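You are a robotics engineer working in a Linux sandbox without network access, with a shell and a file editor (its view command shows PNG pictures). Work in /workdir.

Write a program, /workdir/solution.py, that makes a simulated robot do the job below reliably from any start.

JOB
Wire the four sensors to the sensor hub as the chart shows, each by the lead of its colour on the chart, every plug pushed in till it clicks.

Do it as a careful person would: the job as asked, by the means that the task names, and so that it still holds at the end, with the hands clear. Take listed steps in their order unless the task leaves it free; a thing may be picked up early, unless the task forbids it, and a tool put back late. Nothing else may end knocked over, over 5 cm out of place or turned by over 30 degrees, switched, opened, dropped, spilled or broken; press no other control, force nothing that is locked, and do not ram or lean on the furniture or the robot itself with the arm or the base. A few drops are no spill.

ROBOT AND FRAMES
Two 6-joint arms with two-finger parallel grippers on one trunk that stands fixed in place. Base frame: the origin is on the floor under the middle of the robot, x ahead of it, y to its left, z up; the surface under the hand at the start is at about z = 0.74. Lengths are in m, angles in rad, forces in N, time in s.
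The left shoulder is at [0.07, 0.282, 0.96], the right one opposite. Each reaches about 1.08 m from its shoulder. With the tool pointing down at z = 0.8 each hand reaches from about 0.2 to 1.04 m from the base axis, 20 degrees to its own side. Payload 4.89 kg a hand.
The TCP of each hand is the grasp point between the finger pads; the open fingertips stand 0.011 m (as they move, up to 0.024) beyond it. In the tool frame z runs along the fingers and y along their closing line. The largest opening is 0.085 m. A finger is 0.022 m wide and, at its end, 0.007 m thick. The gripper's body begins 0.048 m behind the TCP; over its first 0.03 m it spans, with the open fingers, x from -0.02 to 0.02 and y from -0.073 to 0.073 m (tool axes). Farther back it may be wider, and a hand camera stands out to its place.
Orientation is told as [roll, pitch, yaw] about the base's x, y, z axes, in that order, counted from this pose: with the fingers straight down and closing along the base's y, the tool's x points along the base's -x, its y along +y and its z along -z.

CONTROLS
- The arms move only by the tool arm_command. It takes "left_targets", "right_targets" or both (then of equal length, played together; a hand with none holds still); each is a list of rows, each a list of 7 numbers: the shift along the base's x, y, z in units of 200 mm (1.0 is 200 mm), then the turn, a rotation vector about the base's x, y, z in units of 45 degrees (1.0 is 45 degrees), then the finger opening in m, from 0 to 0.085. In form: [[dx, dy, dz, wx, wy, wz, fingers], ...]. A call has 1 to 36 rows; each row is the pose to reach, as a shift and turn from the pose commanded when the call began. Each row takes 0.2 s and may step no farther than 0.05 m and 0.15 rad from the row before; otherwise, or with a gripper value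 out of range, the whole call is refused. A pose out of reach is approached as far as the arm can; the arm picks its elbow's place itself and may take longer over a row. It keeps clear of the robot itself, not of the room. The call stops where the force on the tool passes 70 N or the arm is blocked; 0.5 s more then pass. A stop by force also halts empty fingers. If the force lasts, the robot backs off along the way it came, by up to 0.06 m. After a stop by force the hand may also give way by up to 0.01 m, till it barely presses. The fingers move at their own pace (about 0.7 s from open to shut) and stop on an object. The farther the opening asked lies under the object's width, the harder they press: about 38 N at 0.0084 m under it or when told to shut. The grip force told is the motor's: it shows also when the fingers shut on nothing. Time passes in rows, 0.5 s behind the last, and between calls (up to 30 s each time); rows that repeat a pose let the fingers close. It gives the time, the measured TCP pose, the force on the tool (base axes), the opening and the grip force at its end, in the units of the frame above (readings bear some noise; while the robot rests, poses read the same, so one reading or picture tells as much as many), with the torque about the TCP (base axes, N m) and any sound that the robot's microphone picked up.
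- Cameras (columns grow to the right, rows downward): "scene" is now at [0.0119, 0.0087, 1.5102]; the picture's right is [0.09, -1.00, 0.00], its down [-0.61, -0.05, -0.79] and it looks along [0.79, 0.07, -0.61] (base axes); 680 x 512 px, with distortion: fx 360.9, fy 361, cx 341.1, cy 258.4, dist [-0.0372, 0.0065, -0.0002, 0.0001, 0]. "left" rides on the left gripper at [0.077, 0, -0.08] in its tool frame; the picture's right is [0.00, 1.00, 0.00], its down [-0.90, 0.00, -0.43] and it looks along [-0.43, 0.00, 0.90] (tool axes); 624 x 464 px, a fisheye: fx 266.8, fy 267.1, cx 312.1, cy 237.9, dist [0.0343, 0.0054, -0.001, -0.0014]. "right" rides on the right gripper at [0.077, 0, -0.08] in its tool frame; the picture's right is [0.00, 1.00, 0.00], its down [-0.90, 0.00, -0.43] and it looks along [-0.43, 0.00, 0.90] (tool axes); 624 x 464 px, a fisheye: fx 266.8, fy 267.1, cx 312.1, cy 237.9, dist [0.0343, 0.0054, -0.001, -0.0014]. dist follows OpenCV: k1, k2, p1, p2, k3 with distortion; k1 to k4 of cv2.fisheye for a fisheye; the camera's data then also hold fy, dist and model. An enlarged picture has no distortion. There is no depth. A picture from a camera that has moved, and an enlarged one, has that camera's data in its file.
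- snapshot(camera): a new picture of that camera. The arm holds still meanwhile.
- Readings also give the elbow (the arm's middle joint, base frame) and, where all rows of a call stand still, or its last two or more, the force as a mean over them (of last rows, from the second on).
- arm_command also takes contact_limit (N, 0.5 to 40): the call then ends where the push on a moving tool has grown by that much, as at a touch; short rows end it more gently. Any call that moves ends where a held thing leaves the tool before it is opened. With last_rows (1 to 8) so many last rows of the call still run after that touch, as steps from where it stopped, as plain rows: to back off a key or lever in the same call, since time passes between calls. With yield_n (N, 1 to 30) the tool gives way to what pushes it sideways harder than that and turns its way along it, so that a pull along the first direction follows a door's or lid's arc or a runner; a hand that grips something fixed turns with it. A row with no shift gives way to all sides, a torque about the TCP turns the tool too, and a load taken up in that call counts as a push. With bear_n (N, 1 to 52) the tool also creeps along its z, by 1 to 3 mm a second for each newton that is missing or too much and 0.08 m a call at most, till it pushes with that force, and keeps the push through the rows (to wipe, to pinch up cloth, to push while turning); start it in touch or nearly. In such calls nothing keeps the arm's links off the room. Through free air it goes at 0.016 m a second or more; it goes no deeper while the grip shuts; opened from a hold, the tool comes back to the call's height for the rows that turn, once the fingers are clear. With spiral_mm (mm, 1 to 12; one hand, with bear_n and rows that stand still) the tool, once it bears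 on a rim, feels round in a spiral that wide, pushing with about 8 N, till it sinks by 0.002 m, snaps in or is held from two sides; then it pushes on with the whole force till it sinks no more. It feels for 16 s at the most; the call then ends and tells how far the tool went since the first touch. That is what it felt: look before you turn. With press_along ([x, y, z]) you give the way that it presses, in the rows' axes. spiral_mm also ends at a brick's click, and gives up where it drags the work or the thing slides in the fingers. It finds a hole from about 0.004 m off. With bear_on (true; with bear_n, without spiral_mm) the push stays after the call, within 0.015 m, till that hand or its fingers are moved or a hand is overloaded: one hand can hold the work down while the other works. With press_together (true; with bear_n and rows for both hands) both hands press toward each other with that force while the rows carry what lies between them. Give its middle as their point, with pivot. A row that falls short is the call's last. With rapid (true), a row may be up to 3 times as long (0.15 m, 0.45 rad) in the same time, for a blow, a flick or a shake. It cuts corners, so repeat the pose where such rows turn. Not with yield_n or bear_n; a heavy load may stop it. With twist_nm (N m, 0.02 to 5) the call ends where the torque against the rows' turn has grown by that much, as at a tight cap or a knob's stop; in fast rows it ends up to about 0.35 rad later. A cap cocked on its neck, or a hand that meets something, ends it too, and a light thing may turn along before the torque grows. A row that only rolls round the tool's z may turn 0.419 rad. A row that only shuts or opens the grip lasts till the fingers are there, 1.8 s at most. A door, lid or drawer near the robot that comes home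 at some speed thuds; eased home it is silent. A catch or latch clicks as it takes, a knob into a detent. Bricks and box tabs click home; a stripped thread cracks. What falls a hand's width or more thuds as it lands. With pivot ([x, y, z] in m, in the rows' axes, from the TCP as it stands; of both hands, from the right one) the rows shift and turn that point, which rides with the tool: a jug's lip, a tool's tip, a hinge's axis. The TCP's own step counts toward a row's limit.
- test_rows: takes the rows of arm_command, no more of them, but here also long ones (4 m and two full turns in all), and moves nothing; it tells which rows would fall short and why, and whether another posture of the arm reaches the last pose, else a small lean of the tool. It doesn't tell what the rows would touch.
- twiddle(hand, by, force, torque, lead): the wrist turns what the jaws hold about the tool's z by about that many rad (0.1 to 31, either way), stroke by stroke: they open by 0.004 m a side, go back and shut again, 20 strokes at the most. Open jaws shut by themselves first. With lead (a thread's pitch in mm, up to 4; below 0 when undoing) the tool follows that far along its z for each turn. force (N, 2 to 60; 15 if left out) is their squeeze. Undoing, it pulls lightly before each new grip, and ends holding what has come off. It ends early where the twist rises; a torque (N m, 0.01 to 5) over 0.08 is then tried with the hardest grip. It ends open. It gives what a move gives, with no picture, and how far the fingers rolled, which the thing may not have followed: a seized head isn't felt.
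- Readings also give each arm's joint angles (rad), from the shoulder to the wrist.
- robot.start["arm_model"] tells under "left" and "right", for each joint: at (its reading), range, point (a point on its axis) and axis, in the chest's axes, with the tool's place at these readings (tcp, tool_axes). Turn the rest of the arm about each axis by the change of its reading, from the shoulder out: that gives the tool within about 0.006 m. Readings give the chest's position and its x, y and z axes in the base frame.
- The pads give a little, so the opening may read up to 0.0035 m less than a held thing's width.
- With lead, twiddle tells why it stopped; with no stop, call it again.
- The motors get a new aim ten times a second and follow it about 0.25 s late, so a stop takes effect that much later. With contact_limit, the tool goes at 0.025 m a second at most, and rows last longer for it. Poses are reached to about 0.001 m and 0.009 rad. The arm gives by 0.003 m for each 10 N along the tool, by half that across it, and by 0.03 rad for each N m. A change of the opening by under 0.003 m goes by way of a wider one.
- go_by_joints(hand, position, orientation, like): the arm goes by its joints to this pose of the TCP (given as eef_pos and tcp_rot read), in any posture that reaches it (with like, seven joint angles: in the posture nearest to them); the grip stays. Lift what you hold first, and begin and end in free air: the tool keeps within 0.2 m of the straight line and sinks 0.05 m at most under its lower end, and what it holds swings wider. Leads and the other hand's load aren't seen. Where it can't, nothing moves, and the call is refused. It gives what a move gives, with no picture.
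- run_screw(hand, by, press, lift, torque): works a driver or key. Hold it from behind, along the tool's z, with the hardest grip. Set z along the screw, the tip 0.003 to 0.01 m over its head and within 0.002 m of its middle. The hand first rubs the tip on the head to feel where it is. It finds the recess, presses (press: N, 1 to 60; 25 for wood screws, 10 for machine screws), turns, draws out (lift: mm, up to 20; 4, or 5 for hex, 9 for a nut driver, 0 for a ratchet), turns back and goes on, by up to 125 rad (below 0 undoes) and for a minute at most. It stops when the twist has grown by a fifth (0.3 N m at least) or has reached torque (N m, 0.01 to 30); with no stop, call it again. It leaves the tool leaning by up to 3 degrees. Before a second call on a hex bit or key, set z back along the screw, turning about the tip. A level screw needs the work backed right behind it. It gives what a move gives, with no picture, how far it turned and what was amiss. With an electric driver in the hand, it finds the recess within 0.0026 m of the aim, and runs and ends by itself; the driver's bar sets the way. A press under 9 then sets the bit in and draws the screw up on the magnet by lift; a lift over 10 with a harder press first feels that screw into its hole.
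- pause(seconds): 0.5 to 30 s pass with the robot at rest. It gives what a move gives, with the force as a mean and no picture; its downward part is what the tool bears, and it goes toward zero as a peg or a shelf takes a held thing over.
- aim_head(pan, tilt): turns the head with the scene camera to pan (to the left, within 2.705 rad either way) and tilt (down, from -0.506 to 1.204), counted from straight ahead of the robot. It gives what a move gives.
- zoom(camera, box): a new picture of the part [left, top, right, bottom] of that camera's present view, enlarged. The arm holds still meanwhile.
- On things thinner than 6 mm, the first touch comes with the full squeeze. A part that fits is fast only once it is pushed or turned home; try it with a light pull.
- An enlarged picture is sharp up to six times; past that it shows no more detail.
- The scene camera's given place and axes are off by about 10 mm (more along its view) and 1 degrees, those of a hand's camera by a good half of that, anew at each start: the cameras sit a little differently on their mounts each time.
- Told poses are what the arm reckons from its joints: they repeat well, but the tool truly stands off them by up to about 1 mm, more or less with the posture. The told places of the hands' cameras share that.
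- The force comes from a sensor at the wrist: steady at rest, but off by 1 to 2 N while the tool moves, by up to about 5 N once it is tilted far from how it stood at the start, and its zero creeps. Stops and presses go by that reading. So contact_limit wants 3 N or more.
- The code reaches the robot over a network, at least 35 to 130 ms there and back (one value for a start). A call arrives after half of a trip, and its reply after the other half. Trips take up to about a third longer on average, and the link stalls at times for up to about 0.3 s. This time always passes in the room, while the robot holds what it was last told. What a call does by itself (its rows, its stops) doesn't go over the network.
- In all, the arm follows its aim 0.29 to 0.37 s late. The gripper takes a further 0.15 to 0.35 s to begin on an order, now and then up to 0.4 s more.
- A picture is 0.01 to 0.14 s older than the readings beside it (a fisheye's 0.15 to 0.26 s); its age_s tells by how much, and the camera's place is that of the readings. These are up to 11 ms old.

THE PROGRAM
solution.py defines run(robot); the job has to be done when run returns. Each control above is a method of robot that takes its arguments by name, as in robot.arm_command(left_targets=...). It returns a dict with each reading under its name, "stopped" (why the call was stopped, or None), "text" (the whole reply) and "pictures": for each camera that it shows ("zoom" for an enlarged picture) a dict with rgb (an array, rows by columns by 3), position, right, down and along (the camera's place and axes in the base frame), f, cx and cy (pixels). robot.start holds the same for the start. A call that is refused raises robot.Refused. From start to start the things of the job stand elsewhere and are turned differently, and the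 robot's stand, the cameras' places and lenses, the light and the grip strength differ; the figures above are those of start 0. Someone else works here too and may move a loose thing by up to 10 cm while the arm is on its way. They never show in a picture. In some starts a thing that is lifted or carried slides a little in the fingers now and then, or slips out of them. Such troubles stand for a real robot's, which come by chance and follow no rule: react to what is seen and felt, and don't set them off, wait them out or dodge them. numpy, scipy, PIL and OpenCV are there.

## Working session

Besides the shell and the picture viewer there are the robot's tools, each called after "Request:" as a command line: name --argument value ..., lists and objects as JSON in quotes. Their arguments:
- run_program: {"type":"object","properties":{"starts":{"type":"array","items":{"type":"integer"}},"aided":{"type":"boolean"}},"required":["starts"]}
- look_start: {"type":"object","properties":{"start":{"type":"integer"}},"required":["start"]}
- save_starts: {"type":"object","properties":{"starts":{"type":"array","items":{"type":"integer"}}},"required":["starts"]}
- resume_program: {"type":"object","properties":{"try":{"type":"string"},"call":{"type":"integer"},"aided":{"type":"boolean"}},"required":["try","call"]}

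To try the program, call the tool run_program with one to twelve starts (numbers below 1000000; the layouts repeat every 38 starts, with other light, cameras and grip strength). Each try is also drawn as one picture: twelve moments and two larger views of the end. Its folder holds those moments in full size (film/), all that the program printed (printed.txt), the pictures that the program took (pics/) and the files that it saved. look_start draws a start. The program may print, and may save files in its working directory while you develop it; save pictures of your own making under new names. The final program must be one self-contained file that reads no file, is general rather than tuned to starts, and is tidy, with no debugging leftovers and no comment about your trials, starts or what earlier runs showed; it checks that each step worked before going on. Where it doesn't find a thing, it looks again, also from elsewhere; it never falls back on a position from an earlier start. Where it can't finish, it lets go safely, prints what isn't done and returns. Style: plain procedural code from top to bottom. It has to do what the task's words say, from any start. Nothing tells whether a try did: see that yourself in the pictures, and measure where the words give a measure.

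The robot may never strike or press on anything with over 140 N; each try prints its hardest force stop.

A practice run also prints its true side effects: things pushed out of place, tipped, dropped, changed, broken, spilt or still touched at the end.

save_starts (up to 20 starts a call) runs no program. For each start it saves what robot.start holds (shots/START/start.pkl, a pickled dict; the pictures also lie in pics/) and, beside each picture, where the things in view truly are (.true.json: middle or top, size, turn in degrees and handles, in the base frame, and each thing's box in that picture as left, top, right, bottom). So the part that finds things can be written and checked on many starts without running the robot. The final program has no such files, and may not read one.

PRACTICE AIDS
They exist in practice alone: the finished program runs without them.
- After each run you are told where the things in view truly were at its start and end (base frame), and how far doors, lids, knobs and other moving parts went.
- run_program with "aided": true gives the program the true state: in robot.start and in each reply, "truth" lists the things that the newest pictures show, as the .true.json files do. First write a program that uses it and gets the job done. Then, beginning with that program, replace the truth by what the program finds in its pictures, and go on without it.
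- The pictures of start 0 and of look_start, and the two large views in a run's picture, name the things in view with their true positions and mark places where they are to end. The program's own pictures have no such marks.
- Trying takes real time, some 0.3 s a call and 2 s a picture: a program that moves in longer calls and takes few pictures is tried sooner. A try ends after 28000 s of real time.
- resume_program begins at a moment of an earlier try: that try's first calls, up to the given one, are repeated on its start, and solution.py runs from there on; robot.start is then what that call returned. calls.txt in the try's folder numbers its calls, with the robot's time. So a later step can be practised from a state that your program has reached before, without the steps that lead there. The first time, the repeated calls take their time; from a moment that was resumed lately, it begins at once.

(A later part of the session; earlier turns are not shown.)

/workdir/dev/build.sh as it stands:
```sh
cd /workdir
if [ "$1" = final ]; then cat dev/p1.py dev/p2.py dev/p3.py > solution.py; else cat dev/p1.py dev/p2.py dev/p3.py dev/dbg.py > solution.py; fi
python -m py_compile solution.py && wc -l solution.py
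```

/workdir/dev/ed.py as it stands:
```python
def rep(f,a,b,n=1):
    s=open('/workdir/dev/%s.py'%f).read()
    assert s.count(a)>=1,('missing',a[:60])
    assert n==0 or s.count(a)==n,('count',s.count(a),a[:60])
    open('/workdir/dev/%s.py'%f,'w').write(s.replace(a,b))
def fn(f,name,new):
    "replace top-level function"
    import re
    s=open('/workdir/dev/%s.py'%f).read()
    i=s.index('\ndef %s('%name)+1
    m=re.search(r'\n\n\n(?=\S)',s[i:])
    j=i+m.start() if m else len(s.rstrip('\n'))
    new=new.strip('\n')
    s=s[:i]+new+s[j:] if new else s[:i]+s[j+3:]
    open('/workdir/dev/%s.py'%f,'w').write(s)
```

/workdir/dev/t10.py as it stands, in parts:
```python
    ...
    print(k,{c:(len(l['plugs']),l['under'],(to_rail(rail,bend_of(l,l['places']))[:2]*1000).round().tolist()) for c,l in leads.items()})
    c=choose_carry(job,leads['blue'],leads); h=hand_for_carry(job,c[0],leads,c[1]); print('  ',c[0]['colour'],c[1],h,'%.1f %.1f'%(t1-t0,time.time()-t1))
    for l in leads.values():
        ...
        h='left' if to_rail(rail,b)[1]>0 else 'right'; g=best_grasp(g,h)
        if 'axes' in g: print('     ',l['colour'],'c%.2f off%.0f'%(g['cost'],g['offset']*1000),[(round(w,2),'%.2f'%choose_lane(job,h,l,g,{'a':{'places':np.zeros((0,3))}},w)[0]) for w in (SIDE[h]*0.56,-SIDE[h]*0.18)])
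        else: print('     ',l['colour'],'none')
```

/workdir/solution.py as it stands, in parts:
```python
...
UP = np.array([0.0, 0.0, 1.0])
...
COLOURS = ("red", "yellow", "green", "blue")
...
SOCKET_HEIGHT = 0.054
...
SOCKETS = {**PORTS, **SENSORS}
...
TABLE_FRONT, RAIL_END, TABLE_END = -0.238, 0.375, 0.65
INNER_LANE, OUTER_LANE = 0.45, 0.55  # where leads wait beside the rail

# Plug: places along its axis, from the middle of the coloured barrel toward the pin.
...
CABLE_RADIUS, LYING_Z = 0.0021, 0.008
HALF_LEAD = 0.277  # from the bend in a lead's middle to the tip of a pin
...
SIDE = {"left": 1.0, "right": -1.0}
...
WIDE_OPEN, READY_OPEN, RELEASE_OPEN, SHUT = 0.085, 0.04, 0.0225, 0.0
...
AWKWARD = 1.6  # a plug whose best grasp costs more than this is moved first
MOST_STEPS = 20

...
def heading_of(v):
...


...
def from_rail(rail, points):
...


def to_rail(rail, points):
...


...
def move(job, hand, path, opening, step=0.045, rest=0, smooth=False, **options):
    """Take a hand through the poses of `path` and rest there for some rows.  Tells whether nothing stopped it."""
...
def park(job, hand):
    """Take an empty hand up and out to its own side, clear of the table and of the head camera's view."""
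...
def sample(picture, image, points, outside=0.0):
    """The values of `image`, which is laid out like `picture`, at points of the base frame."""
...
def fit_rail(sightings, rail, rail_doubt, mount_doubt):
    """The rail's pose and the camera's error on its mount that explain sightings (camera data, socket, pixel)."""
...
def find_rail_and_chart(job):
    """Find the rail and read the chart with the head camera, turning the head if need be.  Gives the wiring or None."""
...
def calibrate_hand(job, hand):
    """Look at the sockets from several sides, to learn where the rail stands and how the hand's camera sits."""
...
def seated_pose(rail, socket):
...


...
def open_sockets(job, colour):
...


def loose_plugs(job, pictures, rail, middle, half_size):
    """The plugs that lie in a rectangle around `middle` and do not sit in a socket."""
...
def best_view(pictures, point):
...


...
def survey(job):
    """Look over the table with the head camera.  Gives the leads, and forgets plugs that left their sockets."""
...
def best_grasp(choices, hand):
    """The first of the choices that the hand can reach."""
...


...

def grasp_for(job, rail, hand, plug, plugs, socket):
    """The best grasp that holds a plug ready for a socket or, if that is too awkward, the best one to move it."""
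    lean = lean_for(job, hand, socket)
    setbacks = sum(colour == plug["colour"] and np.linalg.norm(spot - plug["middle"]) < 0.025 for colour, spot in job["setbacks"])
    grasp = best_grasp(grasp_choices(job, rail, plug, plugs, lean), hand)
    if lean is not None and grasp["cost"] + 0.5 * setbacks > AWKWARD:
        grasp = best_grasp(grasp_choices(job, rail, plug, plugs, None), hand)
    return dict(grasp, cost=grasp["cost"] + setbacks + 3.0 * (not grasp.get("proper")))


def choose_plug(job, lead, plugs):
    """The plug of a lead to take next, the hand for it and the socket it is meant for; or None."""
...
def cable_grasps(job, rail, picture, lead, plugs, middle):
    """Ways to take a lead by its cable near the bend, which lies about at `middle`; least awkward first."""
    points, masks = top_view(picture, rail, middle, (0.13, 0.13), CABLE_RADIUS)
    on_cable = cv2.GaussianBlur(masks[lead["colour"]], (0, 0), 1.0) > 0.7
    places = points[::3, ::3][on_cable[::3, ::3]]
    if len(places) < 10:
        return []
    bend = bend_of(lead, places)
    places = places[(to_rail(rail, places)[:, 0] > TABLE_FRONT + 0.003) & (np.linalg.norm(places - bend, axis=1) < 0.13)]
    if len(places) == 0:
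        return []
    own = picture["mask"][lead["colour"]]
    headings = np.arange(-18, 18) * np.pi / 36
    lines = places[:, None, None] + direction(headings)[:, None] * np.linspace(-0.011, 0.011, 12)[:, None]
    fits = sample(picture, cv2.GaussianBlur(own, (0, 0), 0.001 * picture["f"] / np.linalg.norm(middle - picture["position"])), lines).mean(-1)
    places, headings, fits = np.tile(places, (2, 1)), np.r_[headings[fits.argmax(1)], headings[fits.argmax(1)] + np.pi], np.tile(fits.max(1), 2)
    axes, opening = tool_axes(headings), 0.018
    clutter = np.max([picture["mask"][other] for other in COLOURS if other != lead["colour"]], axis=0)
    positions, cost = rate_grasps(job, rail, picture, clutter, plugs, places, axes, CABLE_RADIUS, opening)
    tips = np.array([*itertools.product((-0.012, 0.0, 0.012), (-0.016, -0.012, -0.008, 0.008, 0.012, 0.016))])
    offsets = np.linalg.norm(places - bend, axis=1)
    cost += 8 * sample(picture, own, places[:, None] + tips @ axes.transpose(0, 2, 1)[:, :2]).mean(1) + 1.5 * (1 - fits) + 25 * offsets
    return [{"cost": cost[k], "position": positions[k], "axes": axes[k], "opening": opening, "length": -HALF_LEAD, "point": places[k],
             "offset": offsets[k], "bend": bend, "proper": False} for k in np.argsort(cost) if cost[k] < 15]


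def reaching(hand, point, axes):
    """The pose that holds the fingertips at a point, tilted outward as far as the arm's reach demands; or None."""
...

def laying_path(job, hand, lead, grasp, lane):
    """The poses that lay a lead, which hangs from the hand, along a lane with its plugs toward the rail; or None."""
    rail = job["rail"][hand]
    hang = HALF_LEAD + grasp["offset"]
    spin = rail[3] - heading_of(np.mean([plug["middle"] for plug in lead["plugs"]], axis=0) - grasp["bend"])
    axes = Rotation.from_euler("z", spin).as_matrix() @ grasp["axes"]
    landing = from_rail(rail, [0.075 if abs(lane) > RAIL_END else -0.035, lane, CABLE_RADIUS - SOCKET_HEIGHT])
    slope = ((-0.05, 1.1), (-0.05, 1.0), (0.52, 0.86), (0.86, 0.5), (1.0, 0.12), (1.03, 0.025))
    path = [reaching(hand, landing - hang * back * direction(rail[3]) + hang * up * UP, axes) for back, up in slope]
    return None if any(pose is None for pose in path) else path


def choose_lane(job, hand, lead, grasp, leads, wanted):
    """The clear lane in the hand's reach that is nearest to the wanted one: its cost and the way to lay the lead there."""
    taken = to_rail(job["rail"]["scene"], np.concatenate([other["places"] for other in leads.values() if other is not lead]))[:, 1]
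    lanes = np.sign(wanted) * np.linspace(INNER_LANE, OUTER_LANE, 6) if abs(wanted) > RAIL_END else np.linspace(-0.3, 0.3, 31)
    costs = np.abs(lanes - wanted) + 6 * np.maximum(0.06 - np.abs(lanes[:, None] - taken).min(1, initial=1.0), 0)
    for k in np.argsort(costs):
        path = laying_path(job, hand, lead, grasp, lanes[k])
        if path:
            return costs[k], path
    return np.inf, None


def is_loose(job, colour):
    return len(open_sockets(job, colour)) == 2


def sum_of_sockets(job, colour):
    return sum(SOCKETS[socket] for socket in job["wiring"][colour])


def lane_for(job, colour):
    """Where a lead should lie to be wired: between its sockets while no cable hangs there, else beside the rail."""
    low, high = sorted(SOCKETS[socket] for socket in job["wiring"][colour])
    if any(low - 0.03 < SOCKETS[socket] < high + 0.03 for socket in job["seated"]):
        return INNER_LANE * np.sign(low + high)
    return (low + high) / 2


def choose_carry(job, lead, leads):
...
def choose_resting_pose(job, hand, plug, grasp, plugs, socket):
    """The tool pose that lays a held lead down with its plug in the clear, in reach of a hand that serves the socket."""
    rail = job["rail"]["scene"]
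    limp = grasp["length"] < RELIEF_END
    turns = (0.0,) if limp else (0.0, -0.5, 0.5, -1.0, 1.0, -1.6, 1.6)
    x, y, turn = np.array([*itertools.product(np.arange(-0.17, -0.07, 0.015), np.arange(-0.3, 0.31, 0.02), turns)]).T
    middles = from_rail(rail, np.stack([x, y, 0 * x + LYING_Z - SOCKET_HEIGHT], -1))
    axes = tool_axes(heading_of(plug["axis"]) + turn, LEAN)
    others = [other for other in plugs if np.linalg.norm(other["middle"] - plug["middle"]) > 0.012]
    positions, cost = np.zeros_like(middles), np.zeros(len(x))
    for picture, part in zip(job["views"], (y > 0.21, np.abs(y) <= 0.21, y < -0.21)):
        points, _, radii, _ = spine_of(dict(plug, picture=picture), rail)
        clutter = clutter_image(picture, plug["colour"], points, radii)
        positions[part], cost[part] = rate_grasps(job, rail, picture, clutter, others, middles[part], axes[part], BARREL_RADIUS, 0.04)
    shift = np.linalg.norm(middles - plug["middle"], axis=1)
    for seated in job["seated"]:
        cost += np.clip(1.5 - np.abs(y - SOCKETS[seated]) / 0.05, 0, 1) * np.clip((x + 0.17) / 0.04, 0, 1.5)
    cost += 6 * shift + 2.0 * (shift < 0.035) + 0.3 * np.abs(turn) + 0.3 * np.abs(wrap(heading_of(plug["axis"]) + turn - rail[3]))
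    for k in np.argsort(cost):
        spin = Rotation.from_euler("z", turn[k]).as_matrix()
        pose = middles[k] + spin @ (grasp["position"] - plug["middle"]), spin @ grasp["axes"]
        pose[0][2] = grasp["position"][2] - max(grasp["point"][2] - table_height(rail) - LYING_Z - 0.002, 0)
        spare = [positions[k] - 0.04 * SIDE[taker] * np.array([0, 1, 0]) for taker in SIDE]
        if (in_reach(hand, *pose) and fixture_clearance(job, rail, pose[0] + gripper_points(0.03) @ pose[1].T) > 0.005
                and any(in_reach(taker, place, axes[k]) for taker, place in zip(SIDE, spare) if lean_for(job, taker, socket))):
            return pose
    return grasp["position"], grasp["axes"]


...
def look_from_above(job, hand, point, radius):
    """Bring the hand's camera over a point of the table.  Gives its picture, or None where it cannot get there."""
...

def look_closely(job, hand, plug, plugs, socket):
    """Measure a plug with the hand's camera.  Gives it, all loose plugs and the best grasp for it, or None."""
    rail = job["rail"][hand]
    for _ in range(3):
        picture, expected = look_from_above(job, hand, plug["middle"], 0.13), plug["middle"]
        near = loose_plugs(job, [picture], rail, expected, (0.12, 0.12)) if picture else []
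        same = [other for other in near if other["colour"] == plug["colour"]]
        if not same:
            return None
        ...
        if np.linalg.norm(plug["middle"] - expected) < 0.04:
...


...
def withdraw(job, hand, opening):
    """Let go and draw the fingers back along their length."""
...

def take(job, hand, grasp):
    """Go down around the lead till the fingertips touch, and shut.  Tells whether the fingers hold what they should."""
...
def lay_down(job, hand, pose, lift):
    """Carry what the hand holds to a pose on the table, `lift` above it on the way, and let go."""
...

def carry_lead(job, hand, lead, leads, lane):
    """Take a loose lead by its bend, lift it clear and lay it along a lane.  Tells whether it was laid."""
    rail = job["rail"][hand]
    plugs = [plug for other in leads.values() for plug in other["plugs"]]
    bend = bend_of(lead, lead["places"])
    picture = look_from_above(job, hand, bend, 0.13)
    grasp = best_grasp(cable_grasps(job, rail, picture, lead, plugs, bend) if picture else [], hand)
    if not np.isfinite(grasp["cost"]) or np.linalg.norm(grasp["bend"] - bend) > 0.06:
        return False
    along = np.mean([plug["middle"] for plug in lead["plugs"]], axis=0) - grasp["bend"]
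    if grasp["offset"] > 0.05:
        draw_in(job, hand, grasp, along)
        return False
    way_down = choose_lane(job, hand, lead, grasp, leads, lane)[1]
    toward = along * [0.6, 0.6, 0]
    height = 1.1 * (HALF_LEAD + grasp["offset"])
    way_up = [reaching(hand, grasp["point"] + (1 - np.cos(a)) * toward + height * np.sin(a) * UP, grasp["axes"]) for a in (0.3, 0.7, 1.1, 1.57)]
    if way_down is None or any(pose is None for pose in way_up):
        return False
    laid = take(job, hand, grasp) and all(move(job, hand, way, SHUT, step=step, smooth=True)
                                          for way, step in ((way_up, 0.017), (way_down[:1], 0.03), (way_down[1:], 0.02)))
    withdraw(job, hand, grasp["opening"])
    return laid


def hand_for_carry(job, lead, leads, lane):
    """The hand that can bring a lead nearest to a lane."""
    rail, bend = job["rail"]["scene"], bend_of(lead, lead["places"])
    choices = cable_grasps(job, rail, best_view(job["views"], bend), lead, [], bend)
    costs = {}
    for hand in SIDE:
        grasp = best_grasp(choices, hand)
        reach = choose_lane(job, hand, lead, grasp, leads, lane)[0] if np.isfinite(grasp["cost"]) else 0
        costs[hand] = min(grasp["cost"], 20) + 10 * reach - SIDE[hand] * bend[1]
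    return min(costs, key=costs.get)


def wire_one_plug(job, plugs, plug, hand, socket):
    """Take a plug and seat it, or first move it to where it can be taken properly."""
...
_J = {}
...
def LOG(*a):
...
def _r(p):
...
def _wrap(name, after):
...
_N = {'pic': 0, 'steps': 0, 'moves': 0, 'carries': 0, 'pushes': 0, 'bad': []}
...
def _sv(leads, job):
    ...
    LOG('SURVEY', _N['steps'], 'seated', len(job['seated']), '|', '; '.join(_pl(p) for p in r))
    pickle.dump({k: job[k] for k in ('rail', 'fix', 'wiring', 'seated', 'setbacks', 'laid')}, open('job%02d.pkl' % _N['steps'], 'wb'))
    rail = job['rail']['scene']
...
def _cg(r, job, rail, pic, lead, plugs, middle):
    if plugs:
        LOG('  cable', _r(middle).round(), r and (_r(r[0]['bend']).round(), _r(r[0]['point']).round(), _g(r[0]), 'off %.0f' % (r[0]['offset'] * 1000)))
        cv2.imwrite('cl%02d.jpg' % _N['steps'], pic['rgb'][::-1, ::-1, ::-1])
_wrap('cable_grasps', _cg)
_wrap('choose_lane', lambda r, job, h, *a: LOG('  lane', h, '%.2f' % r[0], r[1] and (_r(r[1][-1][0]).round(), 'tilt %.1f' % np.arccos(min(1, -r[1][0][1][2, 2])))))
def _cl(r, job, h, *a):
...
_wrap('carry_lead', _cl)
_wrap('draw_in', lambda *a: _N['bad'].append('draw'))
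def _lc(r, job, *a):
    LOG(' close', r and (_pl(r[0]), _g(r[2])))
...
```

View /workdir/v/a.png

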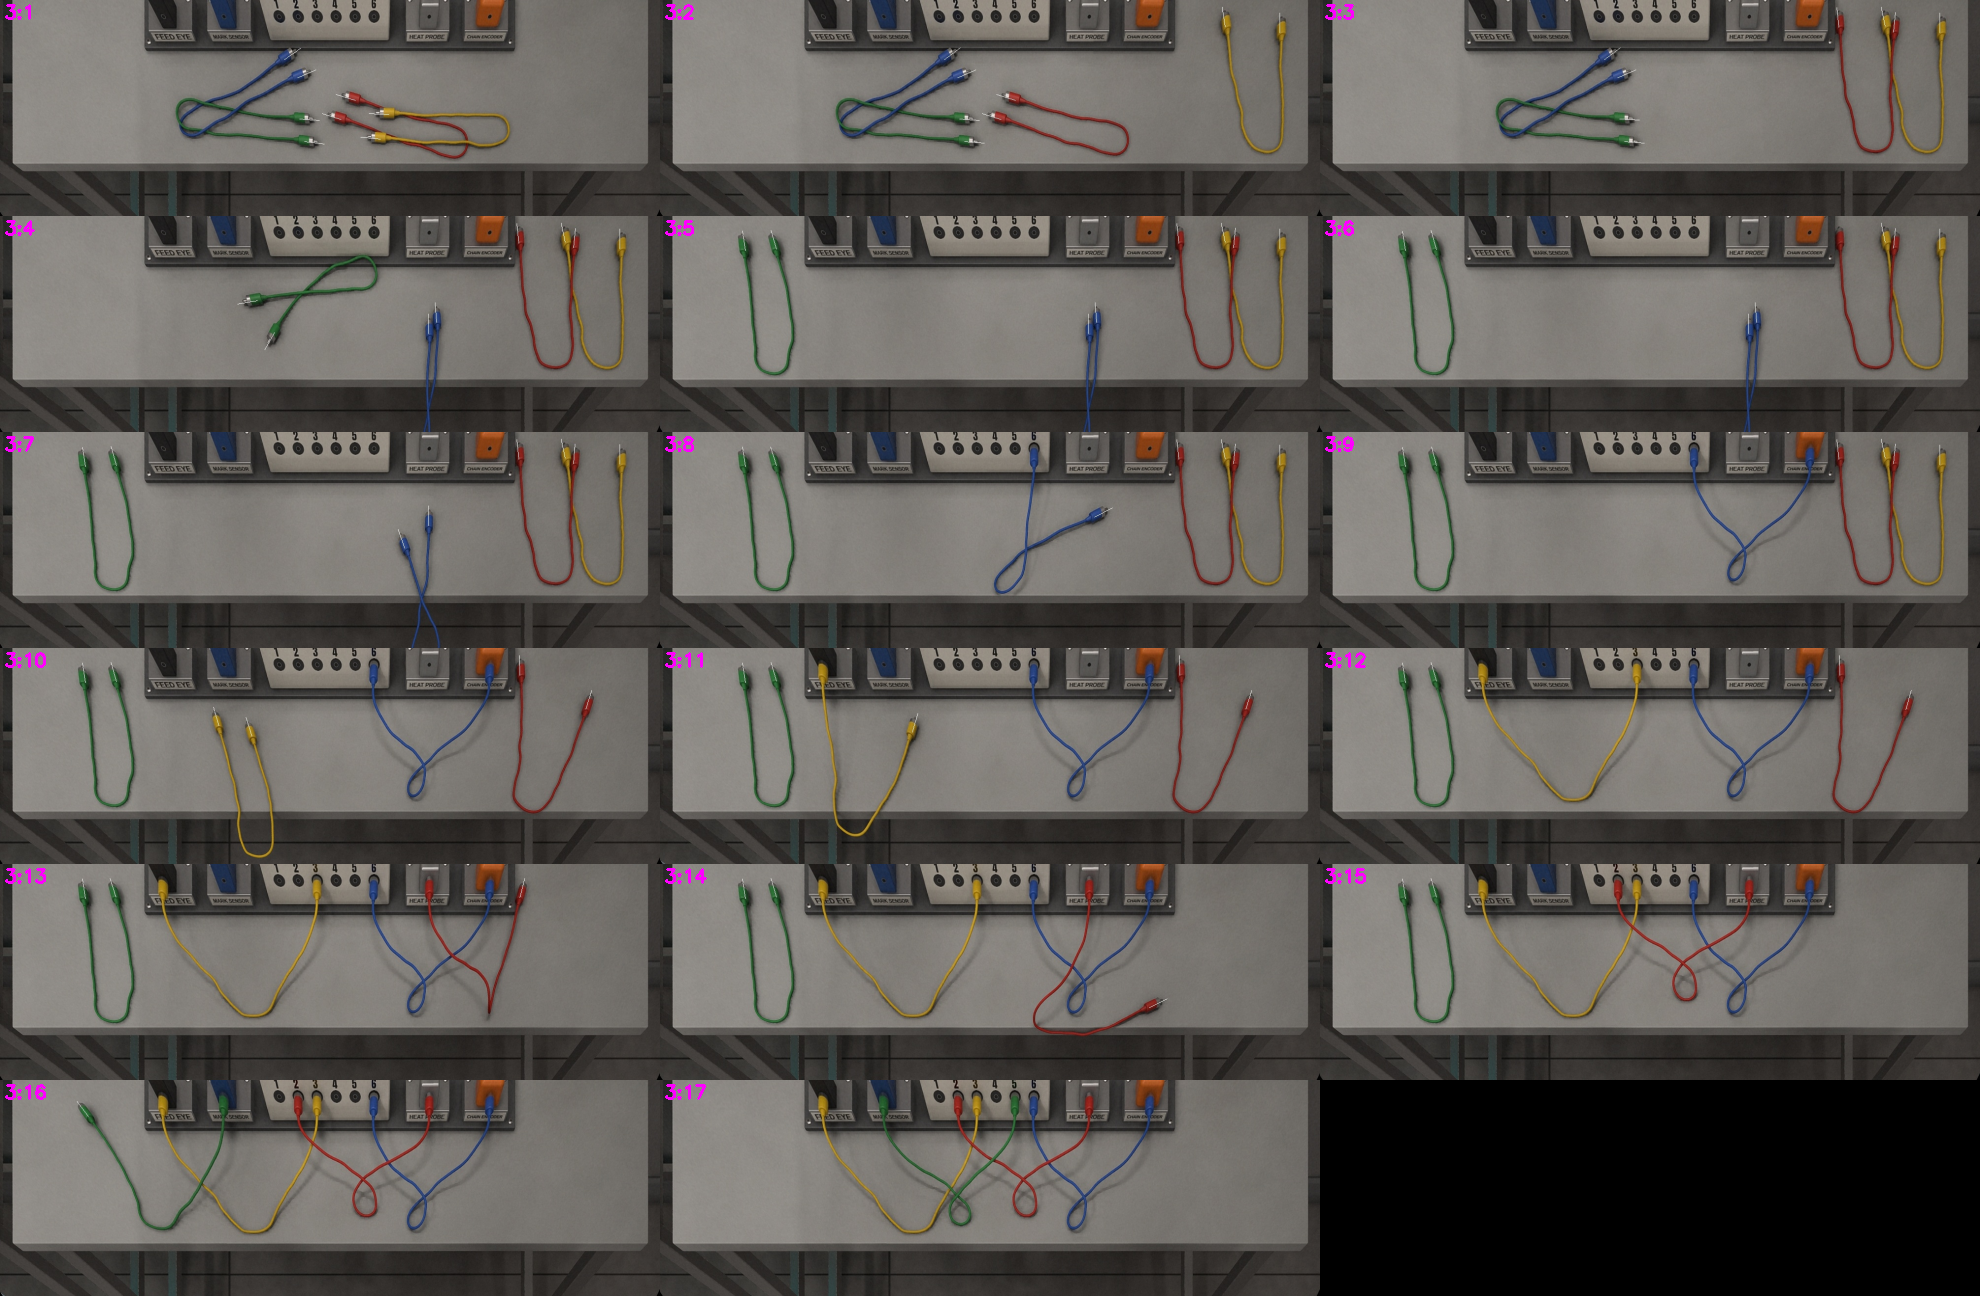

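```bash
cd /workdir && cat > dev/land.py <<'E'
import sys,re,glob
for run in sys.argv[1:]:
  for d in sorted(glob.glob('/workdir/runs/%03d_start*'%int(run))):
    L=open(d+'/log.txt').read().split('\n'); out=[]
    col=None;last=None;first=None
    for l in L:
        m=re.search(r' carry (\w+) to (\S+)',l)
        if m: col=m[1]
        m=re.search(r'lane (\w+) \S+ \(array\(\[\s*(-?\d+)\.,\s*(-?\d+)',l)
        if m: lane=int(m[3])
        m=re.search(r"off (\d+)",l)
        if m: off=int(m[1])
        if 'carried True' in l: last=(col,lane,off)
        if 'SURVEY' in l:
            P=[(c,int(x),int(y)) for c,x,y in re.findall(r'(\w+) \[\s*(-?\d+)\.\s+(-?\d+)\.',l)]
            if last:
                q=[(x,y-last[1]) for c,x,y in P if c==last[0]]
                p=[(x,y) for c,x,y in prev if c==last[0]]
                w=round(((p[0][0]-p[1][0])**2+(p[0][1]-p[1][1])**2)**.5) if len(p)==2 else -1
                out.append('%s@%d o%d w%d %s'%(last[0][0],last[1],last[2],w,' '.join('%d,%d'%t for t in sorted(q,key=lambda t:t[1])))); last=None
            prev=P
    print(d[-11:],' | '.join(out))
E
python dev/land.py 11 12 14
```

```text
/011_start0 r@-559 o6 w49 30,-30 39,87 | y@-379 o3 w48 -68,35 -109,61 | y@-379 o3 w32 -81,-44 -68,42 | y@-379 o3 w57 -84,-44 -68,59 | y@-379 o24 w39 -117,-19 -99,47 | y@-379 o3 w113 -99,-39 -51,46 | y@-379 o3 w202 -89,-20 -75,66 | y@-379 o23 w140 -126,-30 -76,49 | y@-379 o28 w149 -132,-34 -90,3 | y@-379 o4 w62 -91,-47 -62,23 | y@-379 o3 w63 -89,-2 -71,87 | y@-379 o11 w54 -102,-35 -72,56
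/011_start1 r@-559 o4 w49 21,33 43,78 | y@-379 o3 w77 -92,-63 -56,1 | y@-379 o4 w64 -80,-33 -68,32 | y@-379 o3 w50 -82,-4 -65,70 | y@-379 o8 w50 -92,-67 -74,77 | y@-379 o4 w231 -100,-33 -60,60 | y@-379 o13 w43 -107,-49 -67,55 | y@-379 o12 w114 -83,-41 -111,88 | y@-379 o4 w147 -81,-77 -87,23 | y@-379 o3 w132 -39,-42 -133,79 | y@-379 o26 w198 -88,-52 -125,53 | y@-379 o27 w102 -105,-92 -108,62
/011_start2 r@-560 o4 w49  | y@-560 o3 w49 29,-8 53,27 | b@-200 o3 w50 -82,-43 -74,40 | g@560 o4 w93 62,-2 21,54 | y@160 o3 w42 -90,-49 -59,38
011_start24 r@-560 o4 w48 52,-4 27,30 | y@-440 o3 w78 30,9 46,56 | b@-180 o3 w50 -67,-53 -85,-3 | g@560 o4 w61 55,-67 24,9 | y@160 o3 w50 -94,-84 -58,16
/011_start3 y@-560 o4 w53 29,-45 42,70 | r@-400 o4 w49 -86,13 -94,136 | r@-400 o13 w96 -100,-48 -75,52 | r@-400 o9 w167 -100,-33 -70,21 | b@-200 o3 w46 -45,280 -28,309 | g@-280 o3 w-1 -67,-54 -74,16 | g@-280 o3 w52 -59,-35 -91,66 | g@-280 o38 w66 -120,-38 -121,21
011_start33 r@-560 o3 w45 31,-37 17,142 | y@-320 o4 w44 -71,-21 -80,41 | y@-320 o3 w56 -72,-80 -83,37 | y@-320 o3 w69 -69,-50 -85,32 | y@-320 o3 w64 -58,-36 -95,34 | y@-320 o3 w48 -64,-60 -94,38 | y@-320 o3 w68 -55,-51 -106,62 | y@-320 o22 w96 -99,-16 -102,20 | y@-320 o15 w34 -86,-23 -100,26 | y@-320 o4 w65 -68,-49 -91,39 | y@-320 o3 w50 -71,-53 -87,46 | y@-320 o3 w127 -46,-14 -127,83
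/012_start2 
/014_start0 y@-549 o3 w48 18,20 34,78 | r@-449 o6 w49 21,-36 38,51 | b@-201 o3 w49 -76,24 -86,55 | g@449 o4 w49 40,-36 22,8 | y@161 o3 w65 -92,-65 -62,25
/014_start1 y@-549 o3 w73 20,-23 53,30 | r@-449 o3 w49 16,-20 39,41 | b@-201 o4 w49 -70,-56 -88,2 | g@449 o3 w49 42,-31 27,20 | y@161 o3 w63 -91,-2 -59,46
/014_start2 y@-550 o3 w48 -11,32 43,56 | r@-450 o4 w49 16,2 36,54 | b@-200 o6 w49 -83,-31 -80,26 | g@450 o4 w91 53,-22 13,50 | y@160 o3 w60 -131,-143 -60,10
014_start26 y@-550 o9 w130 0,-74 47,23 | r@-450 o3 w48 26,-49 40,25 | b@-160 o6 w28 -101,-66 -82,60 | g@450 o24 w49 13,0 -3,29 | y@160 o3 w108 -91,-27 -65,35
/014_start3 y@-550 o3 w53 24,-38 36,73 | r@-450 o3 w49 25,-44 35,67 | b@-200 o40 w46 -127,-16 -150,-1 | g@450 o15 w74 22,-16 20,47 | y@160 o3 w112 -90,-1 -69,66
014_start33 y@-549 o3 w44 38,-22 24,58 | r@-449 o3 w45 9,-34 42,58 | b@-201 o6 w49 -70,-49 -107,30 | g@449 o4 w44 39,-36 23,23 | y@161 o3 w84 -70,-44 -195,208
```

```bash
cd /workdir && for f in p1 p2 p3 dbg; do cp dev/$f.py old/${f}_014.py; done && cat > /tmp/e.py <<'E'
import sys; sys.path.insert(0,'/workdir/dev')
from ed import *
rep('p1','''INNER_LANE, OUTER_LANE = 0.45, 0.55  # where leads wait beside the rail
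''','''FRONT_LANE, INNER_LANE, SIDE_LANE, OUTER_LANE = 0.4, 0.44, 0.49, 0.53  # where leads wait, before and beside the rail's end
''')
rep('p1','MOST_STEPS = 20','MOST_STEPS, MOST_CARRIES = 32, 5')

fn('p3','bend_of','''
def ends_of(job, lead):
    """Where a lead's plugs are known to be, loose or seated."""
    seated = [seated_pose(job["rail"]["scene"], socket)[0] for socket in job["wiring"][lead["colour"]] if socket in job["seated"]]
    return np.reshape([plug["middle"] for plug in lead["plugs"]] + seated, (-1, 3))


def bend_of(job, lead, places):
    """The one of the places that lies farthest from the lead's plugs."""
    distances = np.linalg.norm(places[:, None] - ends_of(job, lead), axis=2).min(1, initial=HALF_LEAD + 0.03)
    return places[np.argmax(distances * (distances < HALF_LEAD + 0.02))]
''')
rep('p3','''    bend = bend_of(lead, places)
''','''    bend = bend_of(job, lead, places)
''')
rep('p3','''    offsets = np.linalg.norm(places - bend, axis=1)
    cost += 8 * sample(picture, own, places[:, None] + tips @ axes.transpose(0, 2, 1)[:, :2]).mean(1) + 1.5 * (1 - fits) + 25 * offsets
''','''    offsets = np.maximum(np.linalg.norm(places - bend, axis=1), np.linalg.norm(places - middle, axis=1) - 0.025)
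    cost += 8 * sample(picture, own, places[:, None] + tips @ axes.transpose(0, 2, 1)[:, :2]).mean(1) + 1.5 * (1 - fits) + 25 * offsets
    cost += setbacks_near(job, lead["colour"], places, 0.01)
''')
rep('p3','''def grasp_for(job, rail, hand, plug, plugs, socket):''','''def setbacks_near(job, colour, places, radius):
    """How often taking a lead has failed near each of the places."""
    return sum(np.linalg.norm(places - spot, axis=-1) < radius for other, spot in job["setbacks"] if other == colour)


def grasp_for(job, rail, hand, plug, plugs, socket):''')
rep('p3','''    setbacks = sum(colour == plug["colour"] and np.linalg.norm(spot - plug["middle"]) < 0.025 for colour, spot in job["setbacks"])
''','''    setbacks = setbacks_near(job, plug["colour"], plug["middle"], 0.025)
''')
fn('p3','laying_path','''
def laying_path(job, hand, lead, grasp, lane):
    """The poses that bring a hanging lead to a lane and lay it along it, with its plugs toward the rail; or None."""
    rail = job["rail"][hand]
    hang = HALF_LEAD + grasp["offset"]
    spin = rail[3] - heading_of(ends_of(job, lead).mean(0) - grasp["bend"])
    axes = Rotation.from_euler("z", spin).as_matrix() @ grasp["axes"]
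    landing = 0.075 if abs(lane) > (FRONT_LANE + INNER_LANE) / 2 else -0.035
    slope = ((-0.05, 1.1), (-0.05, 1.0), (0.52, 0.86), (0.86, 0.5), (1.0, 0.12), (1.03, 0.025))
    way = [(-0.1, carrying_height(job, grasp))] + [(landing - hang * back, hang * up) for back, up in slope]
    path = [reaching(hand, from_rail(rail, [x, lane, height + CABLE_RADIUS - SOCKET_HEIGHT]), axes) for x, height in way]
    return None if any(pose is None for pose in path) else path
''')
rep('p3','''def laying_path(''','''def carrying_height(job, grasp):
    """How high a lead has to be held for its plugs to pass over the other leads."""
    return HALF_LEAD + grasp["offset"] + (0.1 if job["seated"] else 0.045)


def laying_path(''')
fn('p3','choose_lane','''
def choose_lane(job, hand, lead, grasp, leads, wanted):
    """The clear lane in the hand's reach that is nearest to the wanted one: its cost and the way to lay the lead there."""
    others = np.concatenate([other["places"] for other in leads.values() if other is not lead])
    taken = to_rail(job["rail"]["scene"], others)[:, 1]
    lanes = np.r_[wanted, np.linspace(-0.3, 0.3, 31)]
    costs = np.abs(lanes - wanted)
    costs[1:] += 6 * np.maximum(0.06 - np.abs(lanes[1:, None] - taken).min(1, initial=1.0), 0)
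    for k in np.argsort(costs):
        path = laying_path(job, hand, lead, grasp, lanes[k])
        if path:
            return costs[k], path
    return np.inf, None
''')
fn('p3','sum_of_sockets','''
def between_sockets(job, colour):
    return np.mean([SOCKETS[socket] for socket in job["wiring"][colour]])
''')
fn('p3','lane_for','''
def lane_for(job, colour):
    """Where a lead should lie to be wired: between its sockets, or beside the rail if other cables hang there first."""
    middle = between_sockets(job, colour)
    low, high = sorted(SOCKETS[socket] for socket in job["wiring"][colour])
    earlier = [socket for other in COLOURS if abs(between_sockets(job, other)) > abs(middle) for socket in job["wiring"][other]]
    return SIDE_LANE * np.sign(middle) if any(low < SOCKETS[socket] < high for socket in [*earlier, *job["seated"]]) else middle
''')
fn('p3','choose_carry','''
def choose_carry(job, leads):
    """The next lead to carry and the lane for it, or None when all lie ready on the side of their sockets.

    Upper leads go first.  One that has to change sides waits beside the rail till the other side is clear."""
    lanes = {colour: np.median(to_rail(job["rail"]["scene"], lead["places"])[:, 1]) for colour, lead in leads.items()
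             if is_loose(job, colour) and lead["plugs"] and len(lead["places"]) and job["carries"].count(colour) < MOST_CARRIES}
    strays = [colour for colour, y in lanes.items() if abs(y - job["laid"].get(colour, np.inf)) > 0.15]
    unready = [colour for colour, y in lanes.items() if colour in strays or y * lane_for(job, colour) < 0]
    carries = []
    for colour in unready:
        lane = lane_for(job, colour)
        waits = abs(lane) < RAIL_END and any(lanes[other] * lane > 0 for other in strays if other != colour)
        side = np.sign(lanes[colour] if waits else lane)
        neighbours = [other for other, y in lanes.items() if y * side > 0 and other != colour]
        followers = sum(other in strays for other in neighbours)
        if any(lanes[other] * side > INNER_LANE for other in neighbours) and (waits or abs(lane) > RAIL_END):
            lane = side * (INNER_LANE if waits else FRONT_LANE)
        elif waits or abs(lane) > RAIL_END:
            lane = side * (OUTER_LANE if followers else SIDE_LANE)
        if colour in strays or not waits:
            carries.append((sum(other in unready for other in leads[colour]["under"]), waits, followers, colour, lane))
    return (leads[min(carries)[3]], min(carries)[4]) if carries else None
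''')
rep('p3','''np.arange(-0.17, -0.07, 0.015), np.arange(-0.3, 0.31, 0.02), turns''','''np.arange(-0.155, -0.07, 0.015), np.arange(-0.5, 0.51, 0.02), turns''')
rep('p3','''def look_closely(''','''def search_for_plugs(job, lead):
    """Look for a lead's plugs from above with the hands' cameras, first where its cable shows.  Gives those found."""
    spots = from_rail(job["rail"]["scene"], [[-0.11, y, -SOCKET_HEIGHT] for y in np.linspace(-0.5, 0.5, 6)])
    distances = np.linalg.norm(spots[:, None] - lead["places"], axis=2).min(1, initial=1.0)
    for spot in spots[np.argsort(distances)][:3 if len(lead["places"]) else None]:
        hand = "left" if spot[1] > 0 else "right"
        picture = look_from_above(job, hand, spot, 0.17)
        plugs = loose_plugs(job, [picture], job["rail"][hand], spot, (0.16, 0.16)) if picture else []
        park(job, hand)
        if any(plug["colour"] == lead["colour"] for plug in plugs):
            return [plug for plug in plugs if plug["colour"] == lead["colour"]]
    return []


def look_closely(''')
fn('p3','draw_in','''
def draw_in(job, hand, lead, grasp):
    """Drag a lead by its cable to the middle of the table, when its bend or a plug hangs over the edge or is covered."""
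    rail = job["rail"][hand]
    point, end = to_rail(rail, [grasp["point"], ends_of(job, lead).mean(0)])
    length = np.linalg.norm(point - end) + (0.05 if is_loose(job, lead["colour"]) else -0.04)
    outward = np.sign(point[1] - end[1]) if abs(end[1]) < RAIL_END else -np.sign(end[1])
    goal = np.array([-0.12, end[1] + outward * np.sqrt(max(length ** 2 - (end[0] + 0.12) ** 2, 0)), 0.006 - SOCKET_HEIGHT])
    goal[1] = np.clip(goal[1], -OUTER_LANE, OUTER_LANE)
    spin = Rotation.from_euler("z", heading_of(goal - end) - heading_of(point - end)).as_matrix()
    pose = reaching(hand, from_rail(rail, goal), spin @ grasp["axes"])
    if pose and take(job, hand, grasp):
        lay_down(job, hand, pose, 0.04)
    elif pose:
        withdraw(job, hand, grasp["opening"])
''')
fn('p3','carry_lead','''
def carry_lead(job, hand, lead, leads, lane):
    """Take a loose lead by its bend, lift it clear and lay it along a lane.  Tells whether it was laid.

    Without a lane, or where the bend cannot be taken, the lead is only drawn in."""
    rail = job["rail"][hand]
    plugs = [plug for other in leads.values() for plug in other["plugs"]]
    bend = bend_of(job, lead, lead["places"])
    picture = look_from_above(job, hand, bend, 0.13)
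    grasp = best_grasp(cable_grasps(job, rail, picture, lead, plugs, bend) if picture else [], hand)
    if not np.isfinite(grasp["cost"]):
        return False
    job["setbacks"].append((lead["colour"], grasp["point"]))
    if lane is None or grasp["offset"] > (0.04 if abs(lane) > FRONT_LANE else 0.02) + 0.01 * job["carries"].count(lead["colour"]):
        draw_in(job, hand, lead, grasp)
        return False
    way_down = choose_lane(job, hand, lead, grasp, leads, lane)[1]
    toward = (ends_of(job, lead).mean(0) - grasp["bend"]) * [0.6, 0.6, 0]
    way_up = [reaching(hand, grasp["point"] + (1 - np.cos(a)) * toward + carrying_height(job, grasp) * np.sin(a) * UP, grasp["axes"])
              for a in (0.3, 0.7, 1.1, 1.57)]
    if way_down is None or any(pose is None for pose in way_up):
        return False
    laid = take(job, hand, grasp) and all(move(job, hand, way, SHUT, step=step, smooth=True)
                                          for way, step in ((way_up, 0.017), (way_down[:2], 0.03), (way_down[2:], 0.02)))
    withdraw(job, hand, grasp["opening"])
    return laid
''')
fn('p3','hand_for_carry','''
def hand_for_carry(job, lead, leads, lane):
    """The hand that can take a lead by its bend and bring it nearest to a lane."""
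    rail, bend = job["rail"]["scene"], bend_of(job, lead, lead["places"])
    choices = cable_grasps(job, rail, best_view(job["views"], bend), lead, [], bend)
    costs = {}
    for hand in SIDE:
        grasp = best_grasp(choices, hand)
        miss = choose_lane(job, hand, lead, grasp, leads, lane)[0] if lane is not None and np.isfinite(grasp["cost"]) else 0
        costs[hand] = min(grasp["cost"], 20) + 10 * miss - SIDE[hand] * bend[1]
    return min(costs, key=costs.get)
''')
fn('p3','run','''
def do_next_step(job, leads, pending):
    """Carry a lead to its lane, or seat one plug, or bring a plug that cannot be found or taken into the open."""
    carry = choose_carry(job, leads) if all(is_loose(job, colour) for colour in pending) else None
    lead, lane = carry or (leads[pending[0]], None)
    if not carry:
        lead["plugs"] = lead["plugs"] or search_for_plugs(job, lead)
        plugs = [plug for other in leads.values() for plug in other["plugs"]]
        step = choose_plug(job, lead, plugs)
        if step:
            wire_one_plug(job, plugs, *step)
            return
    if len(lead["places"]) == 0 or len(ends_of(job, lead)) == 0 or job["carries"].count(lead["colour"]) > MOST_CARRIES + 2:
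        job["given up"].add(lead["colour"])
        return
    job["carries"].append(lead["colour"])
    if carry_lead(job, hand_for_carry(job, lead, leads, lane), lead, leads, lane):
        job["laid"][lead["colour"]] = lane


def run(robot):
    job = {"robot": robot, "now": robot.start, "sounds": [], "rail": {}, "seated": set(), "setbacks": [], "laid": {},
           "carries": [], "given up": set(), "fix": {camera: np.zeros(6) for camera in ("scene", "left", "right")}}
    for hand in SIDE:
        park(job, hand)
    job["wiring"] = find_rail_and_chart(job)
    if job["wiring"] is None:
        print("Not done: nothing is wired, because the hub or the chart could not be made out.")
        return
    if not all([calibrate_hand(job, hand) for hand in SIDE]):
        print("Not done: nothing is wired, because a hand's camera could not make out the sockets.")
        return
    rail = (job["rail"]["left"] + job["rail"]["right"]) / 2
    job["rail"]["scene"], job["fix"]["scene"], _ = fit_rail(job["head sightings"], rail, [1e-4] * 4, [0.008, 0.012])

    for _ in range(MOST_STEPS):
        leads = survey(job)
        pending = [colour for colour in COLOURS if open_sockets(job, colour) and colour not in job["given up"]]
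        if not pending:
            break
        do_next_step(job, leads, sorted(pending, key=lambda colour: (is_loose(job, colour), -abs(between_sockets(job, colour)))))
        for hand in SIDE:
            park(job, hand)

    for colour in COLOURS:
        for socket in open_sockets(job, colour):
            print("Not done: the %s lead is not plugged into %s." % (colour, socket))
''')
rep('dbg',"'setbacks', 'laid')","'setbacks', 'laid', 'carries')")
rep('dbg',"_wrap('draw_in', lambda *a: _N['bad'].append('draw'))","_wrap('draw_in', lambda *a: _N['bad'].append('draw'))\n_wrap('search_for_plugs', lambda r, *a: _N['bad'].append('search%d' % len(r)))")
rep('dbg',"_wrap('choose_lane', lambda r, job, h, *a: LOG('  lane', h, '%.2f' % r[0], r[1] and (_r(r[1][-1][0]).round(), 'tilt %.1f' % np.arccos(min(1, -r[1][0][1][2, 2])))))",
 "_wrap('choose_lane', lambda r, job, h, l, g, *a: _J.get('close') and LOG('  lane', h, '%.2f' % r[0], r[1] and (_r(r[1][-1][0]).round(), 'tilt %.1f' % np.arccos(min(1, -r[1][1][1][2, 2])))))")
rep('dbg',"    if plugs:\n        LOG('  cable'","    _J['close'] = bool(plugs)\n    if plugs:\n        LOG('  cable'")
E
python /tmp/e.py && sh dev/build.sh && grep -n "sum_of_sockets\|bend_of" solution.py; cat dev/t10.py; ls runs/014_start0/pics | head -30
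```

```text
1409 solution.py
893:def bend_of(job, lead, places):
906:    bend = bend_of(job, lead, places)
1197:    bend = bend_of(job, lead, lead["places"])
1220:    rail, bend = job["rail"]["scene"], bend_of(job, lead, lead["places"])
import sys,pickle,time; sys.path.insert(0,'dev')
from common import *
for f in ('p1','p2','p3'): exec(open('dev/%s.py'%f).read())
np.set_printoptions(precision=1,suppress=True,linewidth=200)
for k in (0,1,2,3,24,33):
    d='runs/010_start%d/'%k
    job=pickle.load(open(d+'job01.pkl','rb')); rail=job['rail']['scene']; job['laid']={}
    fs=[f for f in sorted(glob.glob(d+'pics/*zoom.png'))]
    ps=[load(f) for f in fs]; ps=[p for p in ps if p['position'][2]>1.4][2:4]
    job['views']=[add_colours(corrected(p,job['fix']['scene'])) for p in ps]
    t0=time.time()
    table = from_rail(rail, [-0.12, 0, 0]), (0.23, TABLE_END + 0.02)
    leads=find_leads(job, loose_plugs(job, job["views"], rail, *table), *table)
    t1=time.time()
    print(k,{c:(len(l['plugs']),l['under'],(to_rail(rail,bend_of(l,l['places']))[:2]*1000).round().tolist()) for c,l in leads.items()})
    c=choose_carry(job,leads['blue'],leads); h=hand_for_carry(job,c[0],leads,c[1]); print('  ',c[0]['colour'],c[1],h,'%.1f %.1f'%(t1-t0,time.time()-t1))
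    for l in leads.values():
        b=bend_of(l,l['places']); g=cable_grasps(job,rail,best_view(job['views'],b),l,[],b)
        h='left' if to_rail(rail,b)[1]>0 else 'right'; g=best_grasp(g,h)
        if 'axes' in g: print('     ',l['colour'],'c%.2f off%.0f'%(g['cost'],g['offset']*1000),[(round(w,2),'%.2f'%choose_lane(job,h,l,g,{'a':{'places':np.zeros((0,3))}},w)[0]) for w in (SIDE[h]*0.56,-SIDE[h]*0.18)])
        else: print('     ',l['colour'],'none')
000_left.json
000_left.png
000_right.json
000_right.png
000_scene.json
000_scene.png
006_scene.json
006_scene.png
007_zoom.json
007_zoom.png
008_zoom.json
008_zoom.png
010_zoom.json
010_zoom.png
013_zoom.json
013_zoom.png
015_zoom.json
015_zoom.png
018_zoom.json
018_zoom.png
020_zoom.json
020_zoom.png
024_zoom.json
024_zoom.png
027_zoom.json
027_zoom.png
029_zoom.json
029_zoom.png
032_zoom.json
032_zoom.png
```

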